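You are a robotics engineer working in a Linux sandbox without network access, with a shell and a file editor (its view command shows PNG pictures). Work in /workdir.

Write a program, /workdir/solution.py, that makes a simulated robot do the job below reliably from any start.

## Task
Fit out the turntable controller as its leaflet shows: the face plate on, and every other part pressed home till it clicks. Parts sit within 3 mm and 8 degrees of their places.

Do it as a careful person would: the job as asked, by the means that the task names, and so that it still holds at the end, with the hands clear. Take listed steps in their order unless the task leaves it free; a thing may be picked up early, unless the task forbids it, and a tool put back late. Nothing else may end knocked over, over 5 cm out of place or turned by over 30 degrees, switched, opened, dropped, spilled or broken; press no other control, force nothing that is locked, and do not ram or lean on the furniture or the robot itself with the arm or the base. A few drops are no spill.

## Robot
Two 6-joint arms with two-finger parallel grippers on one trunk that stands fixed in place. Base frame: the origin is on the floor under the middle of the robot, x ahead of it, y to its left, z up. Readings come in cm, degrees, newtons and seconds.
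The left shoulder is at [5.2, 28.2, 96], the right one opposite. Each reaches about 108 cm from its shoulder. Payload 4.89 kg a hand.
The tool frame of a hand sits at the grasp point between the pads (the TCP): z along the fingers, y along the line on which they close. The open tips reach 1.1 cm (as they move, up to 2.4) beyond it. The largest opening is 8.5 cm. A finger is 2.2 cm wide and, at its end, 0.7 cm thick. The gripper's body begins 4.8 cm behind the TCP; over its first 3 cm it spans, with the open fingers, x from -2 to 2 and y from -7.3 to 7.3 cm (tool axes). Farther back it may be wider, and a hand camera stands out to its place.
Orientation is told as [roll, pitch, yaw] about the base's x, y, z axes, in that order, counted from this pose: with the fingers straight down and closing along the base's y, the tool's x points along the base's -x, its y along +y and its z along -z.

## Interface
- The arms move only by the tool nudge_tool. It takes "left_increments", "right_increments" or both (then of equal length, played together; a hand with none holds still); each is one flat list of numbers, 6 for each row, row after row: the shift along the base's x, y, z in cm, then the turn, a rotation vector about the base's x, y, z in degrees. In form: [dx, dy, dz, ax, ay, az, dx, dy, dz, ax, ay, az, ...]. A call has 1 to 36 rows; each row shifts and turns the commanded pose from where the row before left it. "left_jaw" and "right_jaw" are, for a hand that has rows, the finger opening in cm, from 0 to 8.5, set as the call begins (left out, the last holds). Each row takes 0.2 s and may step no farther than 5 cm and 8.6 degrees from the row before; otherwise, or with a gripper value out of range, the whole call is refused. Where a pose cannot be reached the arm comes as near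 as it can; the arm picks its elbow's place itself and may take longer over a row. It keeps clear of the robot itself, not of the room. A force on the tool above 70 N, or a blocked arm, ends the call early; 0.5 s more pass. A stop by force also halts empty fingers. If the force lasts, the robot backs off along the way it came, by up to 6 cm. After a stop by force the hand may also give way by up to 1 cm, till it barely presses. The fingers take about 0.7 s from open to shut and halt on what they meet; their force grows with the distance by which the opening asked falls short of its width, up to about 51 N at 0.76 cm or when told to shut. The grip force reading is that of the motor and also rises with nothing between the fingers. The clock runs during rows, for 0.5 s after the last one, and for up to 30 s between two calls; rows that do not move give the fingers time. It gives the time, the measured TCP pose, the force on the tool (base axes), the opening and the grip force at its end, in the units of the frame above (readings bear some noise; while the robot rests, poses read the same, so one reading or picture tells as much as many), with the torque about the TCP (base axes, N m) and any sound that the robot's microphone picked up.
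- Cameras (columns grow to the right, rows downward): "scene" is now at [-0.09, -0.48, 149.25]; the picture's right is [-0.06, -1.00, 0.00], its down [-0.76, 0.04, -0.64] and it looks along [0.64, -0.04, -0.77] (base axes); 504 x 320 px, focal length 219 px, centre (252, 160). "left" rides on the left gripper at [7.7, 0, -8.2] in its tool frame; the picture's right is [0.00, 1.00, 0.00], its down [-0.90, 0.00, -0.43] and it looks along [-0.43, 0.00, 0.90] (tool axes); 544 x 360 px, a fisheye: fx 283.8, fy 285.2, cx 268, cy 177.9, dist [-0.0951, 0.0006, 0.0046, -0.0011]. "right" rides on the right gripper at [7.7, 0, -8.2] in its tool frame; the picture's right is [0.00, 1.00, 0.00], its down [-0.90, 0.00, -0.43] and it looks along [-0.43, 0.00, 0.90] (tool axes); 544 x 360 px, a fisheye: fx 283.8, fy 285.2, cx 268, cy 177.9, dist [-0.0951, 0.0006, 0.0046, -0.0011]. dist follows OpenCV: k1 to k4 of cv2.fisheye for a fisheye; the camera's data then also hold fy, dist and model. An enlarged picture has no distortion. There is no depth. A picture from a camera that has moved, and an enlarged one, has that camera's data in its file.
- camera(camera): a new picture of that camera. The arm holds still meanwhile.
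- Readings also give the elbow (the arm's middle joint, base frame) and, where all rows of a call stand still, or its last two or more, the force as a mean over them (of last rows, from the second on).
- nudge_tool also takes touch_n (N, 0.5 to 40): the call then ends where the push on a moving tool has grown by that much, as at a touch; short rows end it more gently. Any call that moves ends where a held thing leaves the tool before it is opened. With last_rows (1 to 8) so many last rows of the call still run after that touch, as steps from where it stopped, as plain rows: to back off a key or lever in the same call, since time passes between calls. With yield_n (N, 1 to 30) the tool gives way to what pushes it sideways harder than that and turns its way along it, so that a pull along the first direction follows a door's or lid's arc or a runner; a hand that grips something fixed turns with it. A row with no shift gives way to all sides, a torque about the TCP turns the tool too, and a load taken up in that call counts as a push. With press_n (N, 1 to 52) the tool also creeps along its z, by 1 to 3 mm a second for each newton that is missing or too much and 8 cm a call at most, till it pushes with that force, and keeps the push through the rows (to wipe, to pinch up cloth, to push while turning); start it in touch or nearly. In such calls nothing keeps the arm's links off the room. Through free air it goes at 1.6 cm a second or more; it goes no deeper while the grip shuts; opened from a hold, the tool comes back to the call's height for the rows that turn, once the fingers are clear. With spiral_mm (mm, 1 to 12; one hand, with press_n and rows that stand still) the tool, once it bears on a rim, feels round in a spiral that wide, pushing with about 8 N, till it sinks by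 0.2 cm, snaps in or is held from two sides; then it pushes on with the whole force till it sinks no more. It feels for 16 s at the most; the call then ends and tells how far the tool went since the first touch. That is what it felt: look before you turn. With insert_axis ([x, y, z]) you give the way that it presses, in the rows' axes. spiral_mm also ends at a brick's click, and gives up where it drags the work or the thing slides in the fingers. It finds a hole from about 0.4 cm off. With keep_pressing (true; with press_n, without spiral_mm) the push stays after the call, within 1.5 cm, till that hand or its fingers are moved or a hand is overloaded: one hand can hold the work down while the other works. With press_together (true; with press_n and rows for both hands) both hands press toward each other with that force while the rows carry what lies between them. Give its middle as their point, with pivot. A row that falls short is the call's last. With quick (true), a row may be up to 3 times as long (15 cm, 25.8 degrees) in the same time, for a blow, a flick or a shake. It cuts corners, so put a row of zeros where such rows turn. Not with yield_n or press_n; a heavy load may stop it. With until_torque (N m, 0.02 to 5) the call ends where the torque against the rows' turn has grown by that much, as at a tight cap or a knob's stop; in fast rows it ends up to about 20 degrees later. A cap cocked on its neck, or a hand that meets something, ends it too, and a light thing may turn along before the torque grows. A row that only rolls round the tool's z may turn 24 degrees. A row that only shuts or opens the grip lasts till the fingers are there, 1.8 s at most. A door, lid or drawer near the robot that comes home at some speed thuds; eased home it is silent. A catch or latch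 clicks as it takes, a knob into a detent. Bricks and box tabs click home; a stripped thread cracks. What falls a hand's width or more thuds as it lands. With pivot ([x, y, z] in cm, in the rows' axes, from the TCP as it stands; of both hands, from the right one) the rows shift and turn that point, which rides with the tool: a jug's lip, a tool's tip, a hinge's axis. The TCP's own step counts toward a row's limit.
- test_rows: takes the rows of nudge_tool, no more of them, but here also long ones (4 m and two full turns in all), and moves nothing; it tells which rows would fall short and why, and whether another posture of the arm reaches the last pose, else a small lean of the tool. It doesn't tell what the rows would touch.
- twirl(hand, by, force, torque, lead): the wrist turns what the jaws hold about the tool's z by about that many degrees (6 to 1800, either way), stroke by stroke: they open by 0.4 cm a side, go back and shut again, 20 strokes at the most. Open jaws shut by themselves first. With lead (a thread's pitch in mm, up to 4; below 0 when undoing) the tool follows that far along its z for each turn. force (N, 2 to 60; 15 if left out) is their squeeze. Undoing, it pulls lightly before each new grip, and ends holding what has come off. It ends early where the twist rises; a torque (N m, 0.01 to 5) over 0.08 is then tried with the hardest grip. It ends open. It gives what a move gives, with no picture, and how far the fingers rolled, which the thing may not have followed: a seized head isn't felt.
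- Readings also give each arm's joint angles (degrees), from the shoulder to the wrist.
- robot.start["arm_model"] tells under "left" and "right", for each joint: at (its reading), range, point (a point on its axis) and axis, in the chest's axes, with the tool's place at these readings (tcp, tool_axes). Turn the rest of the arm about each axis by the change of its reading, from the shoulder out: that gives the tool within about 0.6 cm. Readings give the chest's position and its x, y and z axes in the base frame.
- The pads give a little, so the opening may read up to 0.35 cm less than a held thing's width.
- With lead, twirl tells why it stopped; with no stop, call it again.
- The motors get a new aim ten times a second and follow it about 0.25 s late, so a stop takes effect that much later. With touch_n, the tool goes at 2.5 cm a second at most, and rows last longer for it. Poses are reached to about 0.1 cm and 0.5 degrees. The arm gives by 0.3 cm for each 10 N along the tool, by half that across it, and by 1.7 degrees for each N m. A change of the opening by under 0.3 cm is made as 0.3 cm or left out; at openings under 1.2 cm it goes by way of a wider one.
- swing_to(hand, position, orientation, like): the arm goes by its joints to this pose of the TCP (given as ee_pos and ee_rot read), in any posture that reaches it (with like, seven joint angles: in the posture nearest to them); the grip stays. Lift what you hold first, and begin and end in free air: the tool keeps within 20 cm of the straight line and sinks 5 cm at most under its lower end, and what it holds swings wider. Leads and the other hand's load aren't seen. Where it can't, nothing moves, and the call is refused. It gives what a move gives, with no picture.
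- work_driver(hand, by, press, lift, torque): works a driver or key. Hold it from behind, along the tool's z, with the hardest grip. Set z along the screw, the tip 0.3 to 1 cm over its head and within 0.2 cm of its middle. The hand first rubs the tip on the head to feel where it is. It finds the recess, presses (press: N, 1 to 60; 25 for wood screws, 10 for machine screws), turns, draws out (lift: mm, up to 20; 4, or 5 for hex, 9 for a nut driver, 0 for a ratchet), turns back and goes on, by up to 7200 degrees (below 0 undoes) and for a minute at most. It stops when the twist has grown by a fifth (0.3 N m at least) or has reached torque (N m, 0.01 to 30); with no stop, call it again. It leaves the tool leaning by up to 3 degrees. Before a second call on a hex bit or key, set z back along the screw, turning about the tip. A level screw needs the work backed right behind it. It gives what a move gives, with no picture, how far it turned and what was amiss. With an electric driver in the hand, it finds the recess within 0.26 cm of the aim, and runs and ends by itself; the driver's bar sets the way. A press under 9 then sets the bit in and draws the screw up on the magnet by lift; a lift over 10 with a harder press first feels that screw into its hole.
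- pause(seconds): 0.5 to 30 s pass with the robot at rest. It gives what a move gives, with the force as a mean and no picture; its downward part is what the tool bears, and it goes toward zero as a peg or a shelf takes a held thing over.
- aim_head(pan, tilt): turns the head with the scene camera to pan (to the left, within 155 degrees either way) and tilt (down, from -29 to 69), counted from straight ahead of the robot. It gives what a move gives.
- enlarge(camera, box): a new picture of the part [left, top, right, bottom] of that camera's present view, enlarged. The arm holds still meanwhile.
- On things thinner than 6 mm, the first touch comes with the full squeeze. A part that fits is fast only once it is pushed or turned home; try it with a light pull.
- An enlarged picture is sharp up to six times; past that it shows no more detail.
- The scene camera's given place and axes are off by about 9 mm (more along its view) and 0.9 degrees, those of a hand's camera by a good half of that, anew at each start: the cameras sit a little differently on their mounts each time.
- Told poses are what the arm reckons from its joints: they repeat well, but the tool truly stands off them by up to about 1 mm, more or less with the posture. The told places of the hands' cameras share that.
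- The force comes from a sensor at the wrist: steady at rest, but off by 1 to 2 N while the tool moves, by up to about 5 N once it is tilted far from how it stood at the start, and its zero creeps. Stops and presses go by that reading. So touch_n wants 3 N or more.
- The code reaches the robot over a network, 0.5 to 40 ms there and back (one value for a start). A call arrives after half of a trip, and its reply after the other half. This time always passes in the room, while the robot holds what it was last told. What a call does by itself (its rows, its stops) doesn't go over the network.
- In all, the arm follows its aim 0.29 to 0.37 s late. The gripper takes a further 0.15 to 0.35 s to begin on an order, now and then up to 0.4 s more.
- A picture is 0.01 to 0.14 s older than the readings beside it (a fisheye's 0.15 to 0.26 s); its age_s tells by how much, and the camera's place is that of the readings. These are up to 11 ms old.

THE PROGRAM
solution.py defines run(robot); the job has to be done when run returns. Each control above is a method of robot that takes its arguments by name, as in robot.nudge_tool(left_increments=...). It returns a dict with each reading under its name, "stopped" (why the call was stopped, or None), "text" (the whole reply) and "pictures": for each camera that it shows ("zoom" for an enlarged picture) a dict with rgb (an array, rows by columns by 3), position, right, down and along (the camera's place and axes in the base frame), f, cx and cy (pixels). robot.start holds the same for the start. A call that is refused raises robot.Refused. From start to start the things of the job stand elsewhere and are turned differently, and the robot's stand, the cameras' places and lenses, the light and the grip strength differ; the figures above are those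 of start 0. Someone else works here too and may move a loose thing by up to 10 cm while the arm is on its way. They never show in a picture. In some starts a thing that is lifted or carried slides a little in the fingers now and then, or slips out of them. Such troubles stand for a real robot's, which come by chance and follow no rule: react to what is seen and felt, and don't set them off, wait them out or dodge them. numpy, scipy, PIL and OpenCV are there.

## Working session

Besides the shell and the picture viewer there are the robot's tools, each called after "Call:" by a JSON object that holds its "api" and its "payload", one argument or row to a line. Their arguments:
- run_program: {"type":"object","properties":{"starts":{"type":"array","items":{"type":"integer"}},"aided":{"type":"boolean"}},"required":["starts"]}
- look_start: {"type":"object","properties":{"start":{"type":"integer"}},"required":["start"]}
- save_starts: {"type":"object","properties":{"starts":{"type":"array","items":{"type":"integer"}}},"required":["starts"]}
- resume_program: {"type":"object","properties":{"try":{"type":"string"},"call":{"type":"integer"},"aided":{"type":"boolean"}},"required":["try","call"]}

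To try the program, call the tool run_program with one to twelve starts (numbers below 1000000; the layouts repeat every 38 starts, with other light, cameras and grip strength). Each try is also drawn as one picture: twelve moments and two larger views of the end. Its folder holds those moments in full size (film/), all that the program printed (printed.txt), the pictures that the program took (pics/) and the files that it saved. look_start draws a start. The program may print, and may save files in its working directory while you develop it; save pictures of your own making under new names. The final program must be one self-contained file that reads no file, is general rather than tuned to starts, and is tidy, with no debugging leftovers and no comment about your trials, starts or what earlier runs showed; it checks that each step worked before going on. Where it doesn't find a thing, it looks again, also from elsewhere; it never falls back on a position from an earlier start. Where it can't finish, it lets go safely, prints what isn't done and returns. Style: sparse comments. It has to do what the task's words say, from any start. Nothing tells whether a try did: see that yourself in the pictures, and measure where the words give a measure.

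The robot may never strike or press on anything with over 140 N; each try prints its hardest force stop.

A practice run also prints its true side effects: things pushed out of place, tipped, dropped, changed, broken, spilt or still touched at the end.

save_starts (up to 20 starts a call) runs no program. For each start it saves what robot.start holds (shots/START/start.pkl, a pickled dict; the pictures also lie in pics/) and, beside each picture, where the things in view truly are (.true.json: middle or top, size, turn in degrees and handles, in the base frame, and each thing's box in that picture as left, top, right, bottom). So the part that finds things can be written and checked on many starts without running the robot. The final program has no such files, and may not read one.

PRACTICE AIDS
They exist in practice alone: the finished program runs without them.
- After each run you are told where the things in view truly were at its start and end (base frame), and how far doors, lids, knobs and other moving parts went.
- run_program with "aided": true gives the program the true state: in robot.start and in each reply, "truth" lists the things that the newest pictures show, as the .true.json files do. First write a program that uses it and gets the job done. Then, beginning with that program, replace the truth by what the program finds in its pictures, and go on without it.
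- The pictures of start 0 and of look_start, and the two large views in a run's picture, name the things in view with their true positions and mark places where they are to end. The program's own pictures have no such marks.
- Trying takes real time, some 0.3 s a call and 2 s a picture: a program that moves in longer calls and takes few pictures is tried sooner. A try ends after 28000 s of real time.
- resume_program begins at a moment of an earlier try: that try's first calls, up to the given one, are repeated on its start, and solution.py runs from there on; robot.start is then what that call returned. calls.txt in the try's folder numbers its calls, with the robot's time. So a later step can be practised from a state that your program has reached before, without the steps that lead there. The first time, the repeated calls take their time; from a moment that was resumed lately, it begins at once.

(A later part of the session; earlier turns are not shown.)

```bash
cd /workdir && cat src/h_pose.py src/i_find.py src/j_hand.py
```

```text
# ---------------------------------------------------------------- how a part lies

def resting_turns(kind):
    """The ways in which a part can rest on a level top, heading aside."""
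    turns = [np.eye(3), turn(X, 90), turn(X, 180)]
    return turns if kind.round else turns + [turn(Y, 90)]


def trial_turns(kind):
    """Orientations to try, and which of them are resting ones."""
    resting = [turn(Z, yaw) @ R for R in resting_turns(kind) for yaw in range(0, 360, 6)]
    n = np.arange(500)
    angles = np.column_stack([n * 137.508, np.degrees(np.arccos(1 - (2 * n + 1) / len(n))), 0 * n])
    angles = np.vstack([angles + (0, 0, roll) for roll in range(0, 1 if kind.round else 180, 10)])
    turns = np.concatenate([resting, Rotation.from_euler("ZYZ", angles, degrees=True).as_matrix()])
    return turns, np.arange(len(turns)) < len(resting)


def apart(kind, R, others):
    """The angles between one orientation and others, counting a part's symmetry."""
    agree = others[..., :, 2] @ R[:, 2]
    if not kind.round:
        agree = np.minimum(agree, np.abs(others[..., :, 0] @ R[:, 0]))
    return np.degrees(np.arccos(np.clip(agree, -1, 1)))


def touching_planes(view, outline):
    """Planes through the camera that touch an outline, as rows of normal and offset."""
    t = np.arange(24) * np.pi / 12
    ways = np.column_stack([np.cos(t), np.sin(t)])
    reach = outline @ ways.T
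    normals = unit(np.column_stack([view.f * ways, ways @ view.centre - reach.max(0)])) @ view.T[:3, :3].T
    return np.column_stack([normals, normals @ view.eye])[view.shows(outline[reach.argmax(0)], 1)]


def loss(gap):
    """A patch may be too large, by a shadow or a neighbour, more often than too small."""
    return np.log1p((gap / 0.06) ** 2) * np.where(gap > 0, 1, 1.5)


def likely_poses(kind, planes, count):
    """The poses, each unlike the others, in which a part fills the space between the planes best."""
    turns, resting = trial_turns(kind)
    normals = planes[:, :3]
    room = planes[:, 3] - (np.float32(normals @ turns) @ np.float32(kind.corners.T)).max(2)
    weight = np.ones_like(room)
    for width in (0.3, 0.15, 0.08, 0.08):
        H = (weight @ (normals[:, :, None] * normals[:, None]).reshape(-1, 9)).reshape(-1, 3, 3)
        places = np.linalg.solve(H + 1e-9 * np.eye(3), ((weight * room) @ normals)[..., None])[..., 0]
        gap = room - places @ normals.T
        weight = np.where(gap > 0, 1, 1.5) / (1 + (gap / width) ** 2)
    cost, poses = loss(gap).mean(1), []
    for free in (resting.copy(), ~resting):
        for _ in range(count):
            if free.any():
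                best = np.flatnonzero(free)[cost[free].argmin()]
                poses.append(pose(turns[best], places[best]))
                free &= apart(kind, turns[best], turns) > 25
    return poses


def at_rest(kind, T):
    """The resting pose nearest to T, and how far it is turned from T."""
    up = T[2, :3]
    ways = [Z, -Z] + ([unit(up * (1, 1, 0))] if kind.round else [X, -X, Y, -Y])
    way = T[:3, :3] @ max(ways, key=lambda w: w @ up)
    R = swing(way, Z) @ T[:3, :3]
    return pose(R, carry(T, kind.middle) - R @ kind.middle), angle(way, Z)


def lowest(kind, T):
    return carry(T, kind.corners)[:, 2].min()


def end_marks(kind, T, view):
    """How well the ends that face the camera agree with a light top and a plain foot: -1 to 1."""
    facing = unit(view.eye - T[:3, 3]) @ T[:3, 2]
    if kind.colour not in ("purple", "black") or not kind.round or abs(facing) < 0.2:
        return 0.0
    t = np.arange(12) * np.pi / 6
    ring = 0.55 * np.column_stack([np.cos(t), np.sin(t), 0 * t]) + (0, 0, kind.size[2] * (facing > 0))
    pixels, scale = view.project(carry(T, ring))[None], view.scale(T[:3, 3])
    if kind.colour == "purple":
        light = view.sample(pixels, colour_mask(view, "purple", scale)) == 0
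    else:
        light = view.sample(pixels).mean(2) > 0.68 * view.sample(pixels, surroundings(view, scale)).mean(2)
    return (2 * light.mean() - 1) * np.sign(facing)


def read_part(names, views, point, levels):
    """Which of these kinds of part lies at the point, and how: a list of (score, name, pose), best first."""
    colour = KINDS[names[0]].colour
    bounds = []
    for dark in (0.6, 0.42) if colour == "black" else (0.6,):
        outlines = [(v, outline_near(v, colour, point, 1.5, dark)) for v in views]
        planes = [touching_planes(v, outline) for v, outline in outlines if outline is not None]
        if len(planes) > 1:
            bounds.append(np.vstack(planes))
    readings = []
    for name in names:
        kind, tried = KINDS[name], []
        for T in (T for planes in bounds if len(planes) > 12 for T in likely_poses(kind, planes, 3)):
            if any(apart(kind, T[:3, :3], U[:3, :3]) < 8 and np.linalg.norm(T - U) < 0.3 for U in tried):
                continue
            tried.append(T)
            T, support = match(kind.shape, T, views, (0.14, 0.08, 0.04, 0.025), (0.5, 15))
            corners = carry(T, kind.corners)
            misfit = min(loss(p[:, 3] - (p[:, :3] @ corners.T).max(1)).mean() for p in bounds)
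            adrift = np.abs(lowest(kind, T) - np.array(levels)).min()
            adrift *= not (np.ptp(levels) > 2 and levels[0] < lowest(kind, T) < levels[1])
            score = support - 0.12 * misfit - 0.2 * min(adrift, 1) - 0.06 * min(at_rest(kind, T)[1] / 8, 1)
            readings.append((score + 0.1 * np.mean([end_marks(kind, T, v) for v in views]), name, T))
    return sorted(readings, key=lambda reading: -reading[0])

# ---------------------------------------------------------------- finding things

BOARD = Shape(0.6).frame((0, 0, 0), BOARD_SIZE[:2], (1, 0), (0, 1))
PANEL = Shape(0.5).frame((0, 14.85, 0), (42, 29.7), (0, 1))
LYING_BACK = SHEET @ pose(turn(X, 90))


def firm_match(shape, T, views, spread, give, enough=0.68):
    """Matches from several starting points, within spread of T, till one fits well."""
    sigmas = [s for s in (0.8, 0.5, 0.3) if s <= spread] + [0.16, 0.09, 0.05, 0.03]
    best = T, 0.0
    for way in (0 * X, X, -X, Y, -Y, X + Y, X - Y, Y - X, -X - Y):
        trial = match(shape, shifted(T, 0.6 * spread * way), views, sigmas, give, T)
        best = max(best, trial, key=lambda fit: fit[1])
        if best[1] > enough:
            break
    return best


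def board_in_scene(view, level):
    """How far off its size the work board seems, and its rough pose."""
    scale, best = view.f / 110, (np.inf, None)
    green = colour_mask(view, "green", scale)
    greens = [c for c in blobs(green, scale, 2.0) if 90 < footprint(view.on_level(c, level))[1].prod() < 500]
    for outline in blobs(colour_mask(view, "board", scale) | green, scale, 1.5):
        if any(cv2.pointPolygonTest(outline, tuple(c.mean(0)), False) > 0 for c in greens):
            T, size = footprint(view.on_level(outline, level))
            best = min(best, (np.linalg.norm(size - BOARD_SIZE[:2]), T), key=lambda fit: fit[0])
    return best


def facing_away(T):
    return T if T[:2, 1] @ T[:2, 3] > 0 else T @ pose(turn(Z, 180))


def find_board(views, guess):
    """The work board's pose, from the blue patches that lie on a guess at it."""
    points = [np.zeros((0, 3))]
    for view in views:
        scale = view.scale(view.on_level(view.centre, guess[2, 3]))
        for outline in blobs(colour_mask(view, "board", scale), scale, 2.5):
            patch = view.on_level(outline, guess[2, 3])
            if (np.abs(carry(inverse(guess), patch.mean(0))[:2]) < (33, 17)).all():
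                points.append(patch)
    if len(points) > 1:
        T, size = footprint(np.vstack(points))
        guess = facing_away(T) if np.linalg.norm(size - BOARD_SIZE[:2]) < 5 else guess
    give = (5, 5, 0.001), (0.001, 0.001, 8)
    return match(BOARD, guess, views, (1.5, 0.8, 0.4, 0.2, 0.1), give, judge=board_edge)[0]


def board_edge(edges, colour):
    """Favours edges with the board's blue on the inside alone."""
    blue = np.linalg.norm(tint(colour) - edges.view.cast - BOARD_TINT, axis=2) < 0.14
    return 0.05 + (blue[:, :-4] & ~blue[:, 4:]) * 0.95


def find_chassis(shape, views, board):
    """The chassis' pose from its green circuit board, in the view that shows most of that."""
    level, found = board[2, 3], []
    for view in views:
        scale = view.scale(view.on_level(view.centre, level))
        for outline in blobs(colour_mask(view, "green", scale), scale, 1.0):
            T, size = footprint(view.on_level(outline, level + PCB))
            if size.prod() > 120 and (np.abs(carry(inverse(board), T[:3, 3])[:2]) < (36, 20)).all():
                found.append((np.linalg.norm(size - (20.4, 13.8)), shifted(T, -PCB * Z), size, view))
    best = None, 0.45
    for _, T, size, view in sorted(found, key=lambda entry: entry[0])[:3]:
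        for yaw in (0, 180):
            guess = T @ pose(turn(Z, yaw)) @ pose(p=(0, min(size[1] - 13.8, 0) / 2, 0))
            best = max(best, firm_match(shape, guess, [view], 0.8, (1.5, (0.7, 0.7, 8)), 0.6), key=lambda fit: fit[1])
        if best[1] > 0.6:
            break
    return best[0]


def find_leaflet(views, board):
    """The leaflet stands behind the board: a bright, printed panel that leans back."""
    edge, out = PANEL.rows[::4, :3], np.cross(PANEL.rows[::4, 3:6], Z)
    out *= np.sign(((edge - (0, 14.85, 0)) * out).sum(1))[:, None]
    low = edge[:, 1] < 20
    rings = carry(LYING_BACK, np.stack([edge[low] + d * out[low] for d in (-0.6, 0.6, -4.5, 2.2)]))
    maps = []
    for view in views:
        scale = view.scale(view.on_level(view.centre, board[2, 3]))
        light = np.log(cv2.GaussianBlur(view.soft.min(2), (0, 0), 0.25 * scale) + 8)
        busy = np.abs(cv2.Laplacian(np.log(view.soft.mean(2) + 8), -1, ksize=3)) > 0.12
        busy = np.minimum(4 * cv2.blur(np.float32(busy), (int(2 * scale) + 1,) * 2), 1)
        blue = cv2.dilate(colour_mask(view, "board", scale), np.ones((5, 5), np.uint8))
        maps.append(np.dstack([light, busy, blue, view.unblocked()]).astype(np.float32))

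    def best_of(T, xs, ys, yaws):
        places = np.array([carry(T, (x, y, 0)) for x in xs for y in ys])
        best = -1, T
        for R in (T[:3, :3] @ turn(Z, yaw) for yaw in yaws):
            total, count = 0, 20
            for view, layers in zip(views, maps):
                pixels = view.project((rings @ R.T)[:, None] + places[None, :, None])
                light, busy, blue, free = np.moveaxis([view.sample(ring, layers) for ring in pixels], -1, 0)
                seen = view.shows(pixels[:2]).all(0) * free[0] * free[1]
                step = np.clip((light[0] - light[1]) / 0.15, -1, 1) * (1 - blue[1])
                total = total + (seen * (step + view.shows(pixels[2:]).all(0) * (busy[2] - busy[3]))).sum(1)
                count = count + seen.sum(1)
            score = total / count
            best = max(best, (score.max(), pose(R, places[score.argmax()])), key=lambda fit: fit[0])
        return best

    _, T = best_of(board @ pose(p=(0, 0, -BOARD_SIZE[2])), np.arange(-30, 31, 1.5), np.arange(24, 42), range(-28, 29, 4))
    score, T = best_of(T, np.arange(-2, 2.1, 0.4), np.arange(-1.2, 1.3, 0.2), np.arange(-3, 3.1, 0.75))
    return T if score > 0.45 else None


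def cloth_boxes(views, board):
    """Columns that hold the cloth: a purple heap, much larger than a part."""
    grid = np.array([(x, y, 1.0) for x in range(-51, 52, 3) for y in range(-21, 46, 3)])
    votes = np.zeros(len(grid))
    for view in views:
        scale = view.scale(view.on_level(view.centre, board[2, 3]))
        heaps = [c for c in blobs(colour_mask(view, "purple", scale), scale) if cv2.contourArea(c) > 22 * scale ** 2]
        mask = cv2.fillPoly(np.zeros(view.rgb.shape[:2], np.float32), [np.int32(c) for c in heaps], 1)
        points = carry(board, grid)
        pixels = view.project(points)
        seen = view.shows(pixels) & ~hidden(points, view.eye, view.blockers)
        votes += seen * (view.sample(pixels[None], mask)[0] - 0.6)
    return np.vstack([np.zeros((0, 15))] + [box(p, (3, 3, 7), board) for p in grid[votes > 0]])


def sightings(views, board):
    """Patches that may be loose parts, as colour, place and for the plate a pose; the likeliest come first."""
    level, found = board[2, 3], []
    for view in views:
        scale = view.scale(view.on_level(view.centre, level))
        for colour in ("orange", "purple", "black", "green", "blue", "red"):
            for outline in blobs(colour_mask(view, colour, scale), scale, 0.6 if colour == "black" else 0.35):
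                points = view.on_level(outline, level + 0.6)
                T, size = footprint(points)
                near = (np.abs(carry(inverse(board), T[:3, 3])[:2] - (0, 4)) < (43, 25)).all()
                if near and size[1] > 0.8 and size[0] < 8 and hidden(points, view.eye, view.blockers).mean() < 0.6:
                    whole = view.shows(outline, 1).all()
                    found.append((colour, T[:3, 3], None, min(size.prod(), 3) * (1 if whole else 0.1)))
        found += [("white", T[:3, 3] + 0.75 * Z, T, size[0] ** 4) for T, size in plate_guesses(view, board, level)]
    groups = []
    for entry in sorted(found, key=lambda entry: -entry[3]):
        if entry[0] == "black" and groups and groups[0][0][0] == "white":
            if (np.abs(carry(inverse(groups[0][0][2]), entry[1])[:2]) < (9, 1.8)).all():
                continue
        reach = 9 if entry[0] == "white" else 1.8
        group = next((g for g in groups if g[0][0] == entry[0] and np.linalg.norm(g[0][1] - entry[1]) < reach), None)
        groups.append([entry]) if group is None else group.append(entry)
    groups.sort(key=lambda group: -sum(entry[3] for entry in group))
    return [(g[0][0], np.average([e[1] for e in g], 0, [e[3] for e in g]), g[0][2]) for g in groups]


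def plate_guesses(view, board, level):
    """Poses of long white patches on the board."""
    scale = view.scale(view.on_level(view.centre, level))
    inside = np.zeros(view.rgb.shape[:2], np.uint8)
    corners = carry(board, [(x * 30.3, y * 14.3, 0) for x, y in ((1, 1), (1, -1), (-1, -1), (-1, 1))])
    cv2.fillConvexPoly(inside, np.int32(view.project(corners)), 1)
    for outline in blobs(colour_mask(view, "white", scale) & inside, scale, 2.0):
        T, size = footprint(view.on_level(outline, level + KINDS["face plate"].size[2]))
        if 8 < size[0] < 23 and 3 < size[1] < 6.5 and not hidden(T[None, :3, 3], view.eye, view.blockers)[0]:
            yield pose(T[:3, :3], (*T[:2, 3], level)), size


def read_plate(views, guess):
    """The face plate's poses near a guess, either way round: a list of (score, name, pose), best first."""
    shape, give = KINDS["face plate"].shape, ((3, 3, 1), (3, 3, 10))
    starts = [guess @ pose(p=(x, 0, 0)) for x in (0, -1.5, 1.5, -3, 3, -4.5, 4.5)]
    T = max((match(shape, S, views, (0.6, 0.35, 0.2, 0.1), give) for S in starts), key=lambda fit: fit[1])[0]
    fits = [match(shape, T @ pose(turn(Z, yaw)), views, (0.15, 0.08, 0.04, 0.03), (1, 5)) for yaw in (0, 180)]
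    return sorted(((support, "face plate", T) for T, support in fits), key=lambda reading: -reading[0])


def calibration(shape, views, T):
    """The camera's true seat on its mount and the chassis' pose, from views of the chassis; and the misfit."""
    marks = np.array([(x, y, z) for x in (-8, 8) for y in (-6, 6) for z in (PCB, SHOULDER)])
    fits = [(view, *firm_match(shape, T, [view], 0.8, (1.5, (0.8, 0.8, 2)))) for view in views]
    fits = [(view, match(shape, U, [view], (0.05, 0.03))[0]) for view, U, support in fits if support > 0.55]
    seen = [(view, view.project(carry(U, marks))) for view, U in fits]

    def six(x):
        return pose(Rotation.from_rotvec(x[3:], degrees=True).as_matrix(), x[:3])

    def misfit(x):
        errors = [x[:3] / 5, x[3:5] / 0.15, x[5:6] / 5, x[6:] / 0.6]
        for view, pixels in seen:
            view.T = view.told @ six(x[6:])
            errors.append((view.project(carry(T @ six(x[:6]), marks)) - pixels).ravel() / view.scale(T[:3, 3]) / 0.05)
        return np.concatenate(errors)

    best = least_squares(misfit, np.zeros(12), loss="soft_l1")
    return six(best.x[6:]), T @ six(best.x[:6]), 0.05 * best.fun[12:].std() if len(seen) > 2 else np.inf


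CHASSIS_GIVE = (1, 1, 0.3), (0.4, 0.4, 4)


def changes(before, after):
    """Which pixels of a view of the chassis differ from an earlier view from the same station."""
    marks = [(x, y, RIM) for x in (-10, 10) for y in (-7, 7)]
    H = cv2.getPerspectiveTransform(*(np.float32(v.project(carry(v.chassis, marks))) for v in (before, after)))
    old = cv2.warpPerspective(before.soft, H, tuple(after.size.tolist()), borderMode=cv2.BORDER_REPLICATE)
    old, new = np.log(old + 12), np.log(after.soft + 12)
    return np.uint8(np.maximum(new - cv2.dilate(old, None), cv2.erode(old, None) - new).max(2) > 0.13)


def fallen_at(colour, views, chassis):
    """The place over the chassis at which the views agree on something new of this colour, or None."""
    grid = carry(chassis, np.mgrid[-11:11.1:0.3, -7.8:7.9:0.3, 3.4:6.5:0.6].reshape(3, -1).T)
    votes = np.zeros(len(grid))
    for view in views:
        scale = view.scale(chassis[:3, 3])
        mask = cv2.GaussianBlur(np.float32(colour_mask(view, colour, scale)), (0, 0), 0.5 * scale)
        votes += view.sample(view.project(grid)[None], mask)[0] / len(views)
    return grid[votes.argmax()] if votes.max() > 0.25 else None

# ---------------------------------------------------------------- working a hand

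STILL = np.zeros(6)


class Slipped(Exception):
    """What a hand held has left its fingers."""


class Hand:
    """One arm with its gripper and camera."""

    def __init__(self, robot, side):
        self.robot, self.side = robot, side
        self.base = BASE * (1, -1 if side == "left" else 1, 1)
        self.lens = robot.start["pictures"][side]
        self.correction, self.cast = np.eye(4), np.zeros(2)
        self.calibrated = self.parked = False
        self.load = None
        self.clicks = 0
        self.read(robot.start)

    def read(self, reply):
        R = Rotation.from_euler("xyz", reply[self.side + "_ee_rot"], degrees=True).as_matrix()
        self.T = pose(R @ DOWN, reply[self.side + "_ee_pos"])
        self.opening = reply[self.side + "_opening"]
        self.stopped = reply.get("stopped")
        self.clicks += bool(re.search("heard:.*(snap|click)", reply.get("text", "")))

    def send(self, rows, jaw=None, **options):
        """Plays rows; tells whether they ran to their end."""
        self.parked = False
        if jaw is not None:
            options[self.side + "_jaw"] = float(np.clip(jaw, 0, OPEN))
        for i in range(0, len(rows), 36):
            options[self.side + "_increments"] = np.ravel(rows[i:i + 36]).tolist()
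            self.read(self.robot.nudge_tool(**options))
            if self.load and (self.opening < 0.6 or "left the tool" in str(self.stopped)):
                raise Slipped
            if self.stopped:
                return False
        return True

    def can(self, poses):
        """Asks the robot whether the arm can follow these poses."""
        stops = [self.T] + poses[len(poses) % 3:-1:3][-34:] + poses[-1:]
        rows = [[*(B[:3, 3] - A[:3, 3]), *turn_between(A, B)] for A, B in zip(stops, stops[1:])]
        try:
            return "short" not in self.robot.test_rows(**{self.side + "_increments": np.ravel(rows).tolist()})["text"]
        except self.robot.Refused:
            return True

    def slide(self, T, step=3.0, rest=0, **options):
        """Goes to T in a straight line, in rows of about so many cm."""
        row = np.concatenate([T[:3, 3] - self.T[:3, 3], turn_between(self.T, T)])
        n = int(max(np.linalg.norm(row[:3]) / step, np.linalg.norm(row[3:]) / 5)) + 1
        return self.send([row / n] * n + [STILL] * rest, **options)

    def settle(self, T, within):
        """Works off what the arm is short of pose T, sideways and in its turn."""
        for _ in range(3):
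            if np.linalg.norm((T - self.T)[:2, 3]) < within and np.linalg.norm(turn_between(self.T, T)) < 1.2:
                break
            self.slide(T, 1.0, rest=1)

    def grip(self, opening):
        self.send([STILL] * 5, jaw=opening)

    def press(self, forces, **first):
        """Pushes down, harder step by step, till there is a click, and eases off. Tells whether it clicked."""
        clicks = self.clicks
        for force in forces:
            if self.clicks == clicks:
                self.send([STILL] * (6 if force < 50 else 12), press_n=force, insert_axis=[0, 0, -1], **first)
                first = {}
        self.send([STILL] * 7, press_n=3, insert_axis=[0, 0, -1])
        return self.clicks > clicks

    def boxes(self, T, opening=None):
        """The room that the hand takes at pose T, with what it holds."""
        boxes = [body_boxes(self.side, T), moved(finger_boxes(self.opening if opening is None else opening), T)]
        return np.vstack(boxes + ([part_boxes(self.load.kind, T @ self.load.T)] if self.load else []))

    def photo(self, point, radius, blockers=()):
        """An enlarged picture of so many cm round a point."""
        q, lens = carry(inverse(self.T @ CAMERA @ self.correction), point), self.lens
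        off = np.arctan2(np.hypot(*q[:2]), q[2])
        off *= np.polyval([*lens["dist"][::-1], 1], off ** 2)
        middle = (lens["cx"], lens["cy"]) + off * unit(q[:2]) * (lens["f"], lens["fy"])
        half, size = lens["f"] * np.arctan2(radius, np.linalg.norm(q)), np.array(lens["rgb"].shape[1::-1])
        middle = np.clip(middle, 0.3 * half, size - 0.3 * half)
        corners = np.concatenate([np.maximum(middle - half, 0), np.minimum(middle + half, size)])
        picture = self.robot.enlarge(camera=self.side, box=corners.tolist())["pictures"]["zoom"]
        own = as_solids(moved(np.vstack([finger_boxes(self.opening), HAND_BODY[:1]]), self.T))
        view = View(picture, self.correction, own + list(blockers), self.cast)
        view.hand = self
        return view
```

```bash
cd /workdir && cat src/k_bench.py
```

```text
# ---------------------------------------------------------------- the bench

BENCH_HEIGHT = 75.0
HEADROOM, CARRYING_HEADROOM, MARGIN = 8.0, 1.0, 1.2
DETOURS = [(lift, 0) for lift in (0, 1, 2, 3, 4.5, 6, 9)] + [(5, 8), (16, 0), (12, 14), (10, -10), (22, 8), (22, 22), (20, -14)]


class GiveUp(Exception):
    pass


class Part:
    """A part: at first a coloured patch, after a close look a kind with a pose."""

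    def __init__(self, colour, point, name=None, T=None):
        self.colour, self.point, self.name, self.T = colour, point, name, T
        self.shifts = 0

    @property
    def kind(self):
        return KINDS[self.name]

    def put(self, T):
        self.T, self.point = T, carry(T, self.kind.middle)

    def boxes(self):
        return part_boxes(self.kind, self.T) if self.name else box(self.point, (3, 3, 3.6))


class Bench:
    """Where things are, and how the hands get about and look at them."""

    def __init__(self, robot):
        self.robot = robot
        self.hands = [Hand(robot, "right"), Hand(robot, "left")]
        self.hand = None
        self.board = self.chassis = self.leaflet = None
        self.assembly = CHASSIS
        self.fitted, self.loose, self.cloth = [], [], np.zeros((0, 15))
        self.rays = {}
        self.stations, self.record = [], {}

    @property
    def level(self):
        return self.board[2, 3]

    def ground(self):
        return np.vstack([between((-150, -60, -30), (150, 150, -BOARD_SIZE[2]), self.board),
                          box((0, 0, -5), (*BOARD_SIZE[:2], 10), self.board)])

    def standing(self):
        """What stands on the table and has to be kept clear of; beyond the board's ends nothing is known."""
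        boxes = [between((side * 51, y, 0), (side * 120, 70, top), self.board)
                 for side in (-1, 1) for y, top in ((-20, 9), (12, 27))]
        boxes.append(between((-51, 17, 0), (51, 60, 27), self.board) if self.leaflet is None
                     else leaflet_boxes(self.leaflet))
        if self.chassis is not None:
            boxes += [chassis_boxes(self.chassis)] + [moved(part.boxes(), self.chassis) for part in self.fitted]
        return np.vstack(boxes)

    def clutter(self, but=None):
        return np.vstack([self.cloth] + [part.boxes() for part in self.loose if part is not but])

    def airspace(self, low=False):
        """What a travelling hand has to stay out of."""
        top = CARRYING_HEADROOM if low else HEADROOM
        return np.vstack([self.standing(), self.clutter(), between((-150, -60, -30), (150, 150, top), self.board)])

    def on_chassis(self, point, margin=0.0):
        return (np.abs(carry(inverse(self.chassis), point)[:2]) < np.add((10.5, 7.2), margin)).all()

    def screens(self):
        """The solids that can hide a loose part."""
        solids = [] if self.leaflet is None else as_solids(leaflet_boxes(self.leaflet))
        return solids + ([] if self.chassis is None else self.assembly.placed(self.chassis))

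    # -- getting about

    def routes(self, hand, start, goal):
        """Clear ways between two poses in free air, the shortest first. A load is carried low and slowly."""
        room, opening, step = (self.airspace(True), None, 1.6) if hand.load else (self.airspace(), OPEN, 4)

        def gap(T):
            return clearance(hand.boxes(T, opening), room)[0] if Posture(hand.side, T).ok else -9

        need = min(MARGIN, max(gap(start), -0.5), gap(goal)) - 0.3
        top = max(start[2, 3], goal[2, 3])
        ways = [[pose(T[:3, :3], (*(T[:2, 3] + inward * unit(hand.base[:2] - T[:2, 3])), top + lift))
                 for T in (start, goal)] for lift, inward in DETOURS]
        for way in [[]] + ways:
            stops = [start] + way + [goal]
            poses = [T for a, b in zip(stops, stops[1:]) for T in glide(hand.side, a, b, step)]
            if need > -1 and all(gap(T) >= need for T in poses):
                yield poses

    def over(self, hand, T, opening=None):
        """Pose T, raised till the hand is free to travel."""
        lifts = np.outer(np.arange(0, 14, 0.2), Z)
        gaps = clearance(hand.boxes(T, opening), self.airspace(bool(hand.load)), lifts, MARGIN)
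        return shifted(T, lifts[gaps.argmax()])

    def travel(self, hand, goal, jaw=None):
        """Brings a hand to a pose in free air; tells whether it got there."""
        up = self.over(hand, hand.T)
        if up[2, 3] - hand.T[2, 3] > 0.3 and not hand.slide(up):
            return False
        routes = zip(range(4), self.routes(hand, hand.T, goal))
        poses = next((poses for _, poses in routes if hand.can(poses)), None)
        if poses is None or not hand.send(rows_along(hand.T, poses) + [STILL] * 3, jaw):
            return False
        return np.linalg.norm(hand.T[:3, 3] - goal[:3, 3]) < 1 and np.linalg.norm(turn_between(hand.T, goal)) < 4

    def rest_pose(self, hand):
        for yaw in np.array([15, 45, 75]) * np.sign(hand.base[1]):
            T = pose(upright(yaw), hand.base + turn(Z, yaw) @ (40, 0, 18))
            if self.board is None or (np.abs(carry(inverse(self.board), T[:3, 3])[:2]) > (43, 30)).any():
                break
        return T

    def park(self, hand):
        goal = self.rest_pose(hand)
        if not hand.parked and np.linalg.norm(goal - hand.T) > 1 and not self.travel(hand, goal):
            self.withdraw(hand)
        hand.parked = True

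    def withdraw(self, hand):
        """Straight up and back to the rest pose, with no need of a map."""
        goal = self.rest_pose(hand)
        back = 0.2 * (goal[:3, 3] - hand.T[:3, 3]) * (1, 1, 0)
        low = shifted(hand.T, np.clip(goal[2, 3] - hand.T[2, 3], 0, 8) * Z)
        high = pose(hand.T[:3, :3], (*(hand.T[:3, 3] + back)[:2], goal[2, 3]))
        hand.send(rows_along(hand.T, [low, high] + glide(hand.side, high, goal)))

    def use(self, hand):
        """Makes this the working hand, with the other one out of its way."""
        for other in self.hands:
            if other is not hand:
                self.park(other)
        self.hand = hand
        if not hand.calibrated and self.chassis is not None:
            hand.calibrated = True
            self.calibrate(hand)

    # -- looking

    def viewpoints(self, hand, point, radius, distance):
        for yaw in range(0, 360, 30):
            for lean in (35, 22, 8, -8, -24):
                R = upright(yaw, lean)
                for off in (20, 5, -10) if radius < distance / 4 else (9,):
                    ray = R @ CAMERA[:3, :3] @ turn(X, off) @ Z
                    T = pose(R, point - distance * ray - R @ CAMERA[:3, 3])
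                    arm = Posture(hand.side, T)
                    if arm.ok and angle(ray, -Z) < 52:
                        yield T, ray, arm.wrist

    def look(self, point, radius, distance, dislike, hands=None):
        """A view of a point from the reachable pose that dislike(pose, ray) rates lowest, or None."""
        choices = []
        for hand in hands or self.hands:
            now = Posture(hand.side, hand.T).wrist
            extra = 0 if hand is self.hand else 25 + 0.1 * np.linalg.norm(point - hand.base)
            choices += [(dislike(T, ray) + 0.1 * np.linalg.norm(wrist - now) + extra, hand, T, ray)
                        for T, ray, wrist in self.viewpoints(hand, point, radius, distance)]
        room, screens, tries = self.airspace(), self.screens(), 0
        corners = point + 0.25 * radius * np.array([Z, X, -X, Y, -Y]) * (1, 1, 0)
        for _, hand, T, ray in sorted(choices, key=lambda choice: choice[0]):
            if tries > 10:
                break
            if clearance(hand.boxes(T, OPEN), room)[0] < 0.8:
                continue
            if radius < 10 and hidden(corners, point - distance * ray, screens).mean() > 0.3:
                continue
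            self.use(hand)
            if self.travel(hand, T, None if hand.load else OPEN):
                return hand.photo(point, radius)
            tries += 1
        return None

    def overview(self, x, y, hands=None):
        """A wide view of a place on the board, from a direction unlike the earlier ones."""
        rays = self.rays.setdefault((x, y), [])
        view = self.look(carry(self.board, (x, y, 0)), 20, 42, fresh(rays, 14, 25), hands)
        if view:
            rays.append(view.T[:3, 2])
            view.cast = view.hand.cast = colour_cast(view.rgb, view.cast)
        return view

    def find_board(self):
        best = board_in_scene(View(self.robot.start["pictures"]["scene"]), BENCH_HEIGHT)
        for hand in self.hands:
            self.withdraw(hand)
        for pan in (None, 0, -35, 35, -70, 70):
            if best[0] < (4 if pan is None else 25):
                break
            if pan is not None:
                self.robot.aim_head(pan=pan, tilt=52)
            view = View(self.robot.camera(camera="scene")["pictures"]["scene"])
            best = min(best, board_in_scene(view, BENCH_HEIGHT), key=lambda fit: fit[0])
        if best[0] > 35:
            raise GiveUp("the work board was not found")
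        self.board = facing_away(best[1])

    def find_chassis(self, hands=None):
        for x, y in ((0, 0), (0, 0), (-14, 0), (14, 0), (0, 8), (0, -8)):
            view = self.overview(x, y, hands)
            found = view and find_chassis(self.assembly, [view], self.board)
            if found is not None:
                self.chassis = pose(turn(Z, heading(found)), found[:3, 3])
                return
        raise GiveUp("the chassis was not found")

    def calibrate(self, hand):
        """Finds how the hand's camera sits on its mount, by looking at the chassis from several sides."""
        for _ in range(3):
            poses, views = [], []

            def dislike(T, ray):
                spin = min([np.linalg.norm(turn_between(T, U)) for U in poses] + [90])
                lean = min([angle(T[:3, 2], U[:3, 2]) for U in poses] + [40])
                return max(angle(ray, -Z), 35) - 0.4 * spin - lean

            for _ in range(4):
                view = self.look(carry(self.chassis, PCB * Z), 11, 27, dislike, [hand])
                if view:
                    poses.append(hand.T)
                    views.append(view)
            correction, chassis, misfit = calibration(self.assembly, views, self.chassis)
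            if misfit < 0.04:
                hand.correction, self.chassis = correction, pose(turn(Z, heading(chassis)), chassis[:3, 3])
                self.board[2, 3] = chassis[2, 3]
                return
            self.find_chassis([hand])

    def survey(self):
        """Maps the board, the leaflet and the cloth, and notes every patch that may be a loose part."""
        views = [self.overview(x, y) for x, y in ((-22, -4), (-22, 14), (0, 14), (0, -4), (22, -4), (22, 14))]
        views = [view for view in views if view]
        self.board = find_board(views, self.board)
        leaflet = find_leaflet(views, self.board)
        self.leaflet = self.leaflet if leaflet is None else leaflet
        for view in views:
            view.blockers += self.screens()
        self.cloth = cloth_boxes(views, self.board)
        known, self.loose = [part for part in self.loose if part.name], []
        for colour, point, T in sightings(views, self.board):
            same = [p for p in known if p.colour == colour and np.linalg.norm(p.point - point) < 1.2]
            self.loose.append(same[0] if same else Part(colour, point, T=T))
            known = [p for p in known if p not in same[:1]]

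    def review(self):
        """Views of the chassis from the same three stations each time; brings its pose up to date."""
        for _ in range(3):
            middle, views, rays = carry(self.chassis, RIM * Z), {}, []
            for n, (hand, T) in enumerate(self.stations):
                self.use(hand)
                if self.travel(hand, T, OPEN):
                    views[n] = hand.photo(middle, 12)
            while len(self.stations) < 3 and len(rays) < 4:
                view = self.look(middle, 12, 27, fresh(rays, 24, 48), [hand for hand, _ in self.stations[:1]])
                rays.append(unit(middle - view.eye) if view else Z)
                if view:
                    views[len(self.stations)] = view
                    self.stations.append((view.hand, view.hand.T))
            T, support = firm_match(self.assembly, self.chassis, list(views.values()), 0.3, CHASSIS_GIVE, 0.5)
            if support > 0.42:
                self.chassis = pose(turn(Z, heading(T)), T[:3, 3])
                for view in views.values():
                    view.chassis = match(self.assembly, T, [view], (0.08, 0.04), (0.2, 0.5))[0]
                    view.blockers += self.assembly.placed(self.chassis)
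                return views
            self.find_chassis()
            self.stations, self.record = [], {}
        raise GiveUp("the chassis cannot be seen well")

    def search_chassis(self, name, views):
        """Finds a part that has fallen on the chassis, by what has changed there since the last record."""
        for n in views.keys() & self.record.keys():
            views[n].news = changes(self.record[n], views[n])
        views = [view for view in views.values() if view.news is not None]
        point = fallen_at(KINDS[name].colour, views, self.chassis)
        if point is None:
            return False
        self.loose.insert(0, Part(KINDS[name].colour, point))
        views += [view for view in self.close_ups(point, 2) if view]
        readings = read_part([name], views, point, (self.level + PCB, self.level + 5.2))
        if not readings:
            self.loose.pop(0)
            return False
        self.loose[0].name = name
        self.loose[0].put(readings[0][2])
        return True

    def close_ups(self, point, count):
        rays = []
        for _ in range(count):
            view = self.look(point, 4.5, 22, fresh(rays, 15, 45))
            if view:
                rays.append(unit(point - view.eye))
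                view.news = np.zeros(view.rgb.shape[:2], np.uint8)
                view.blockers += self.screens()
                yield view

    def inspect(self, part):
        """Looks closely at a part till its kind and pose are plain. If it isn't there, it is struck off."""
        names = [name for name in KINDS if KINDS[name].colour == part.colour]
        plate = part.colour == "white"
        views, rays, readings, sure = [], [], [], False
        while len(rays) < 4 and not sure:
            view = self.look(part.point, *((12.5, 28) if plate else (4.5, 22)), fresh(rays, 15, 45))
            if view is None:
                break
            rays.append(unit(part.point - view.eye))
            if not plate:
                outline = outline_near(view, part.colour, part.point, 2.0)
                if outline is None and len(rays) > len(views) + 1:
                    break
                if outline is None:
                    continue
                if not views:
                    part.point = view.on_level(cv2.convexHull(outline)[:, 0].mean(0), part.point[2])
            views.append(view)
            if len(views) > 1:
                levels = (self.level - BOARD_SIZE[2], self.level)
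                readings = read_plate(views, part.T) if plate else read_part(names, views, part.point, levels)
                sure = bool(readings) and readings[0][0] > 0.25 and lead(readings) > (0.02 if plate else 0.1)
        if readings and readings[0][0] > (0.4 if plate else 0.03):
            part.name = readings[0][1]
            part.put(readings[0][2])
            self.loose = [p for p in self.loose if p is part or p.colour != part.colour
                          or np.linalg.norm(p.point - part.point) > 0.8 * part.kind.radius]
            return True
        self.loose.remove(part)
        return False


def fresh(rays, slant, spread):
    """Rates a first view by how steep it is, later ones by how far they are from the earlier rays."""
    def dislike(_, ray):
        if not rays:
            return 1.5 * max(angle(ray, -Z), slant)
        return -1.5 * min(spread, *(angle(ray, other) for other in rays)) + max(angle(ray, -Z) - spread, 0) / 2
    return dislike


def lead(readings):
    """By how much the best reading beats the best one that tells another story."""
    score, name, T = readings[0]
    rivals = [s for s, other, U in readings[1:]
              if other != name or name == "face plate" or apart(KINDS[name], T[:3, :3], U[:3, :3]) > 20]
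    return score - max(rivals, default=-1)
```

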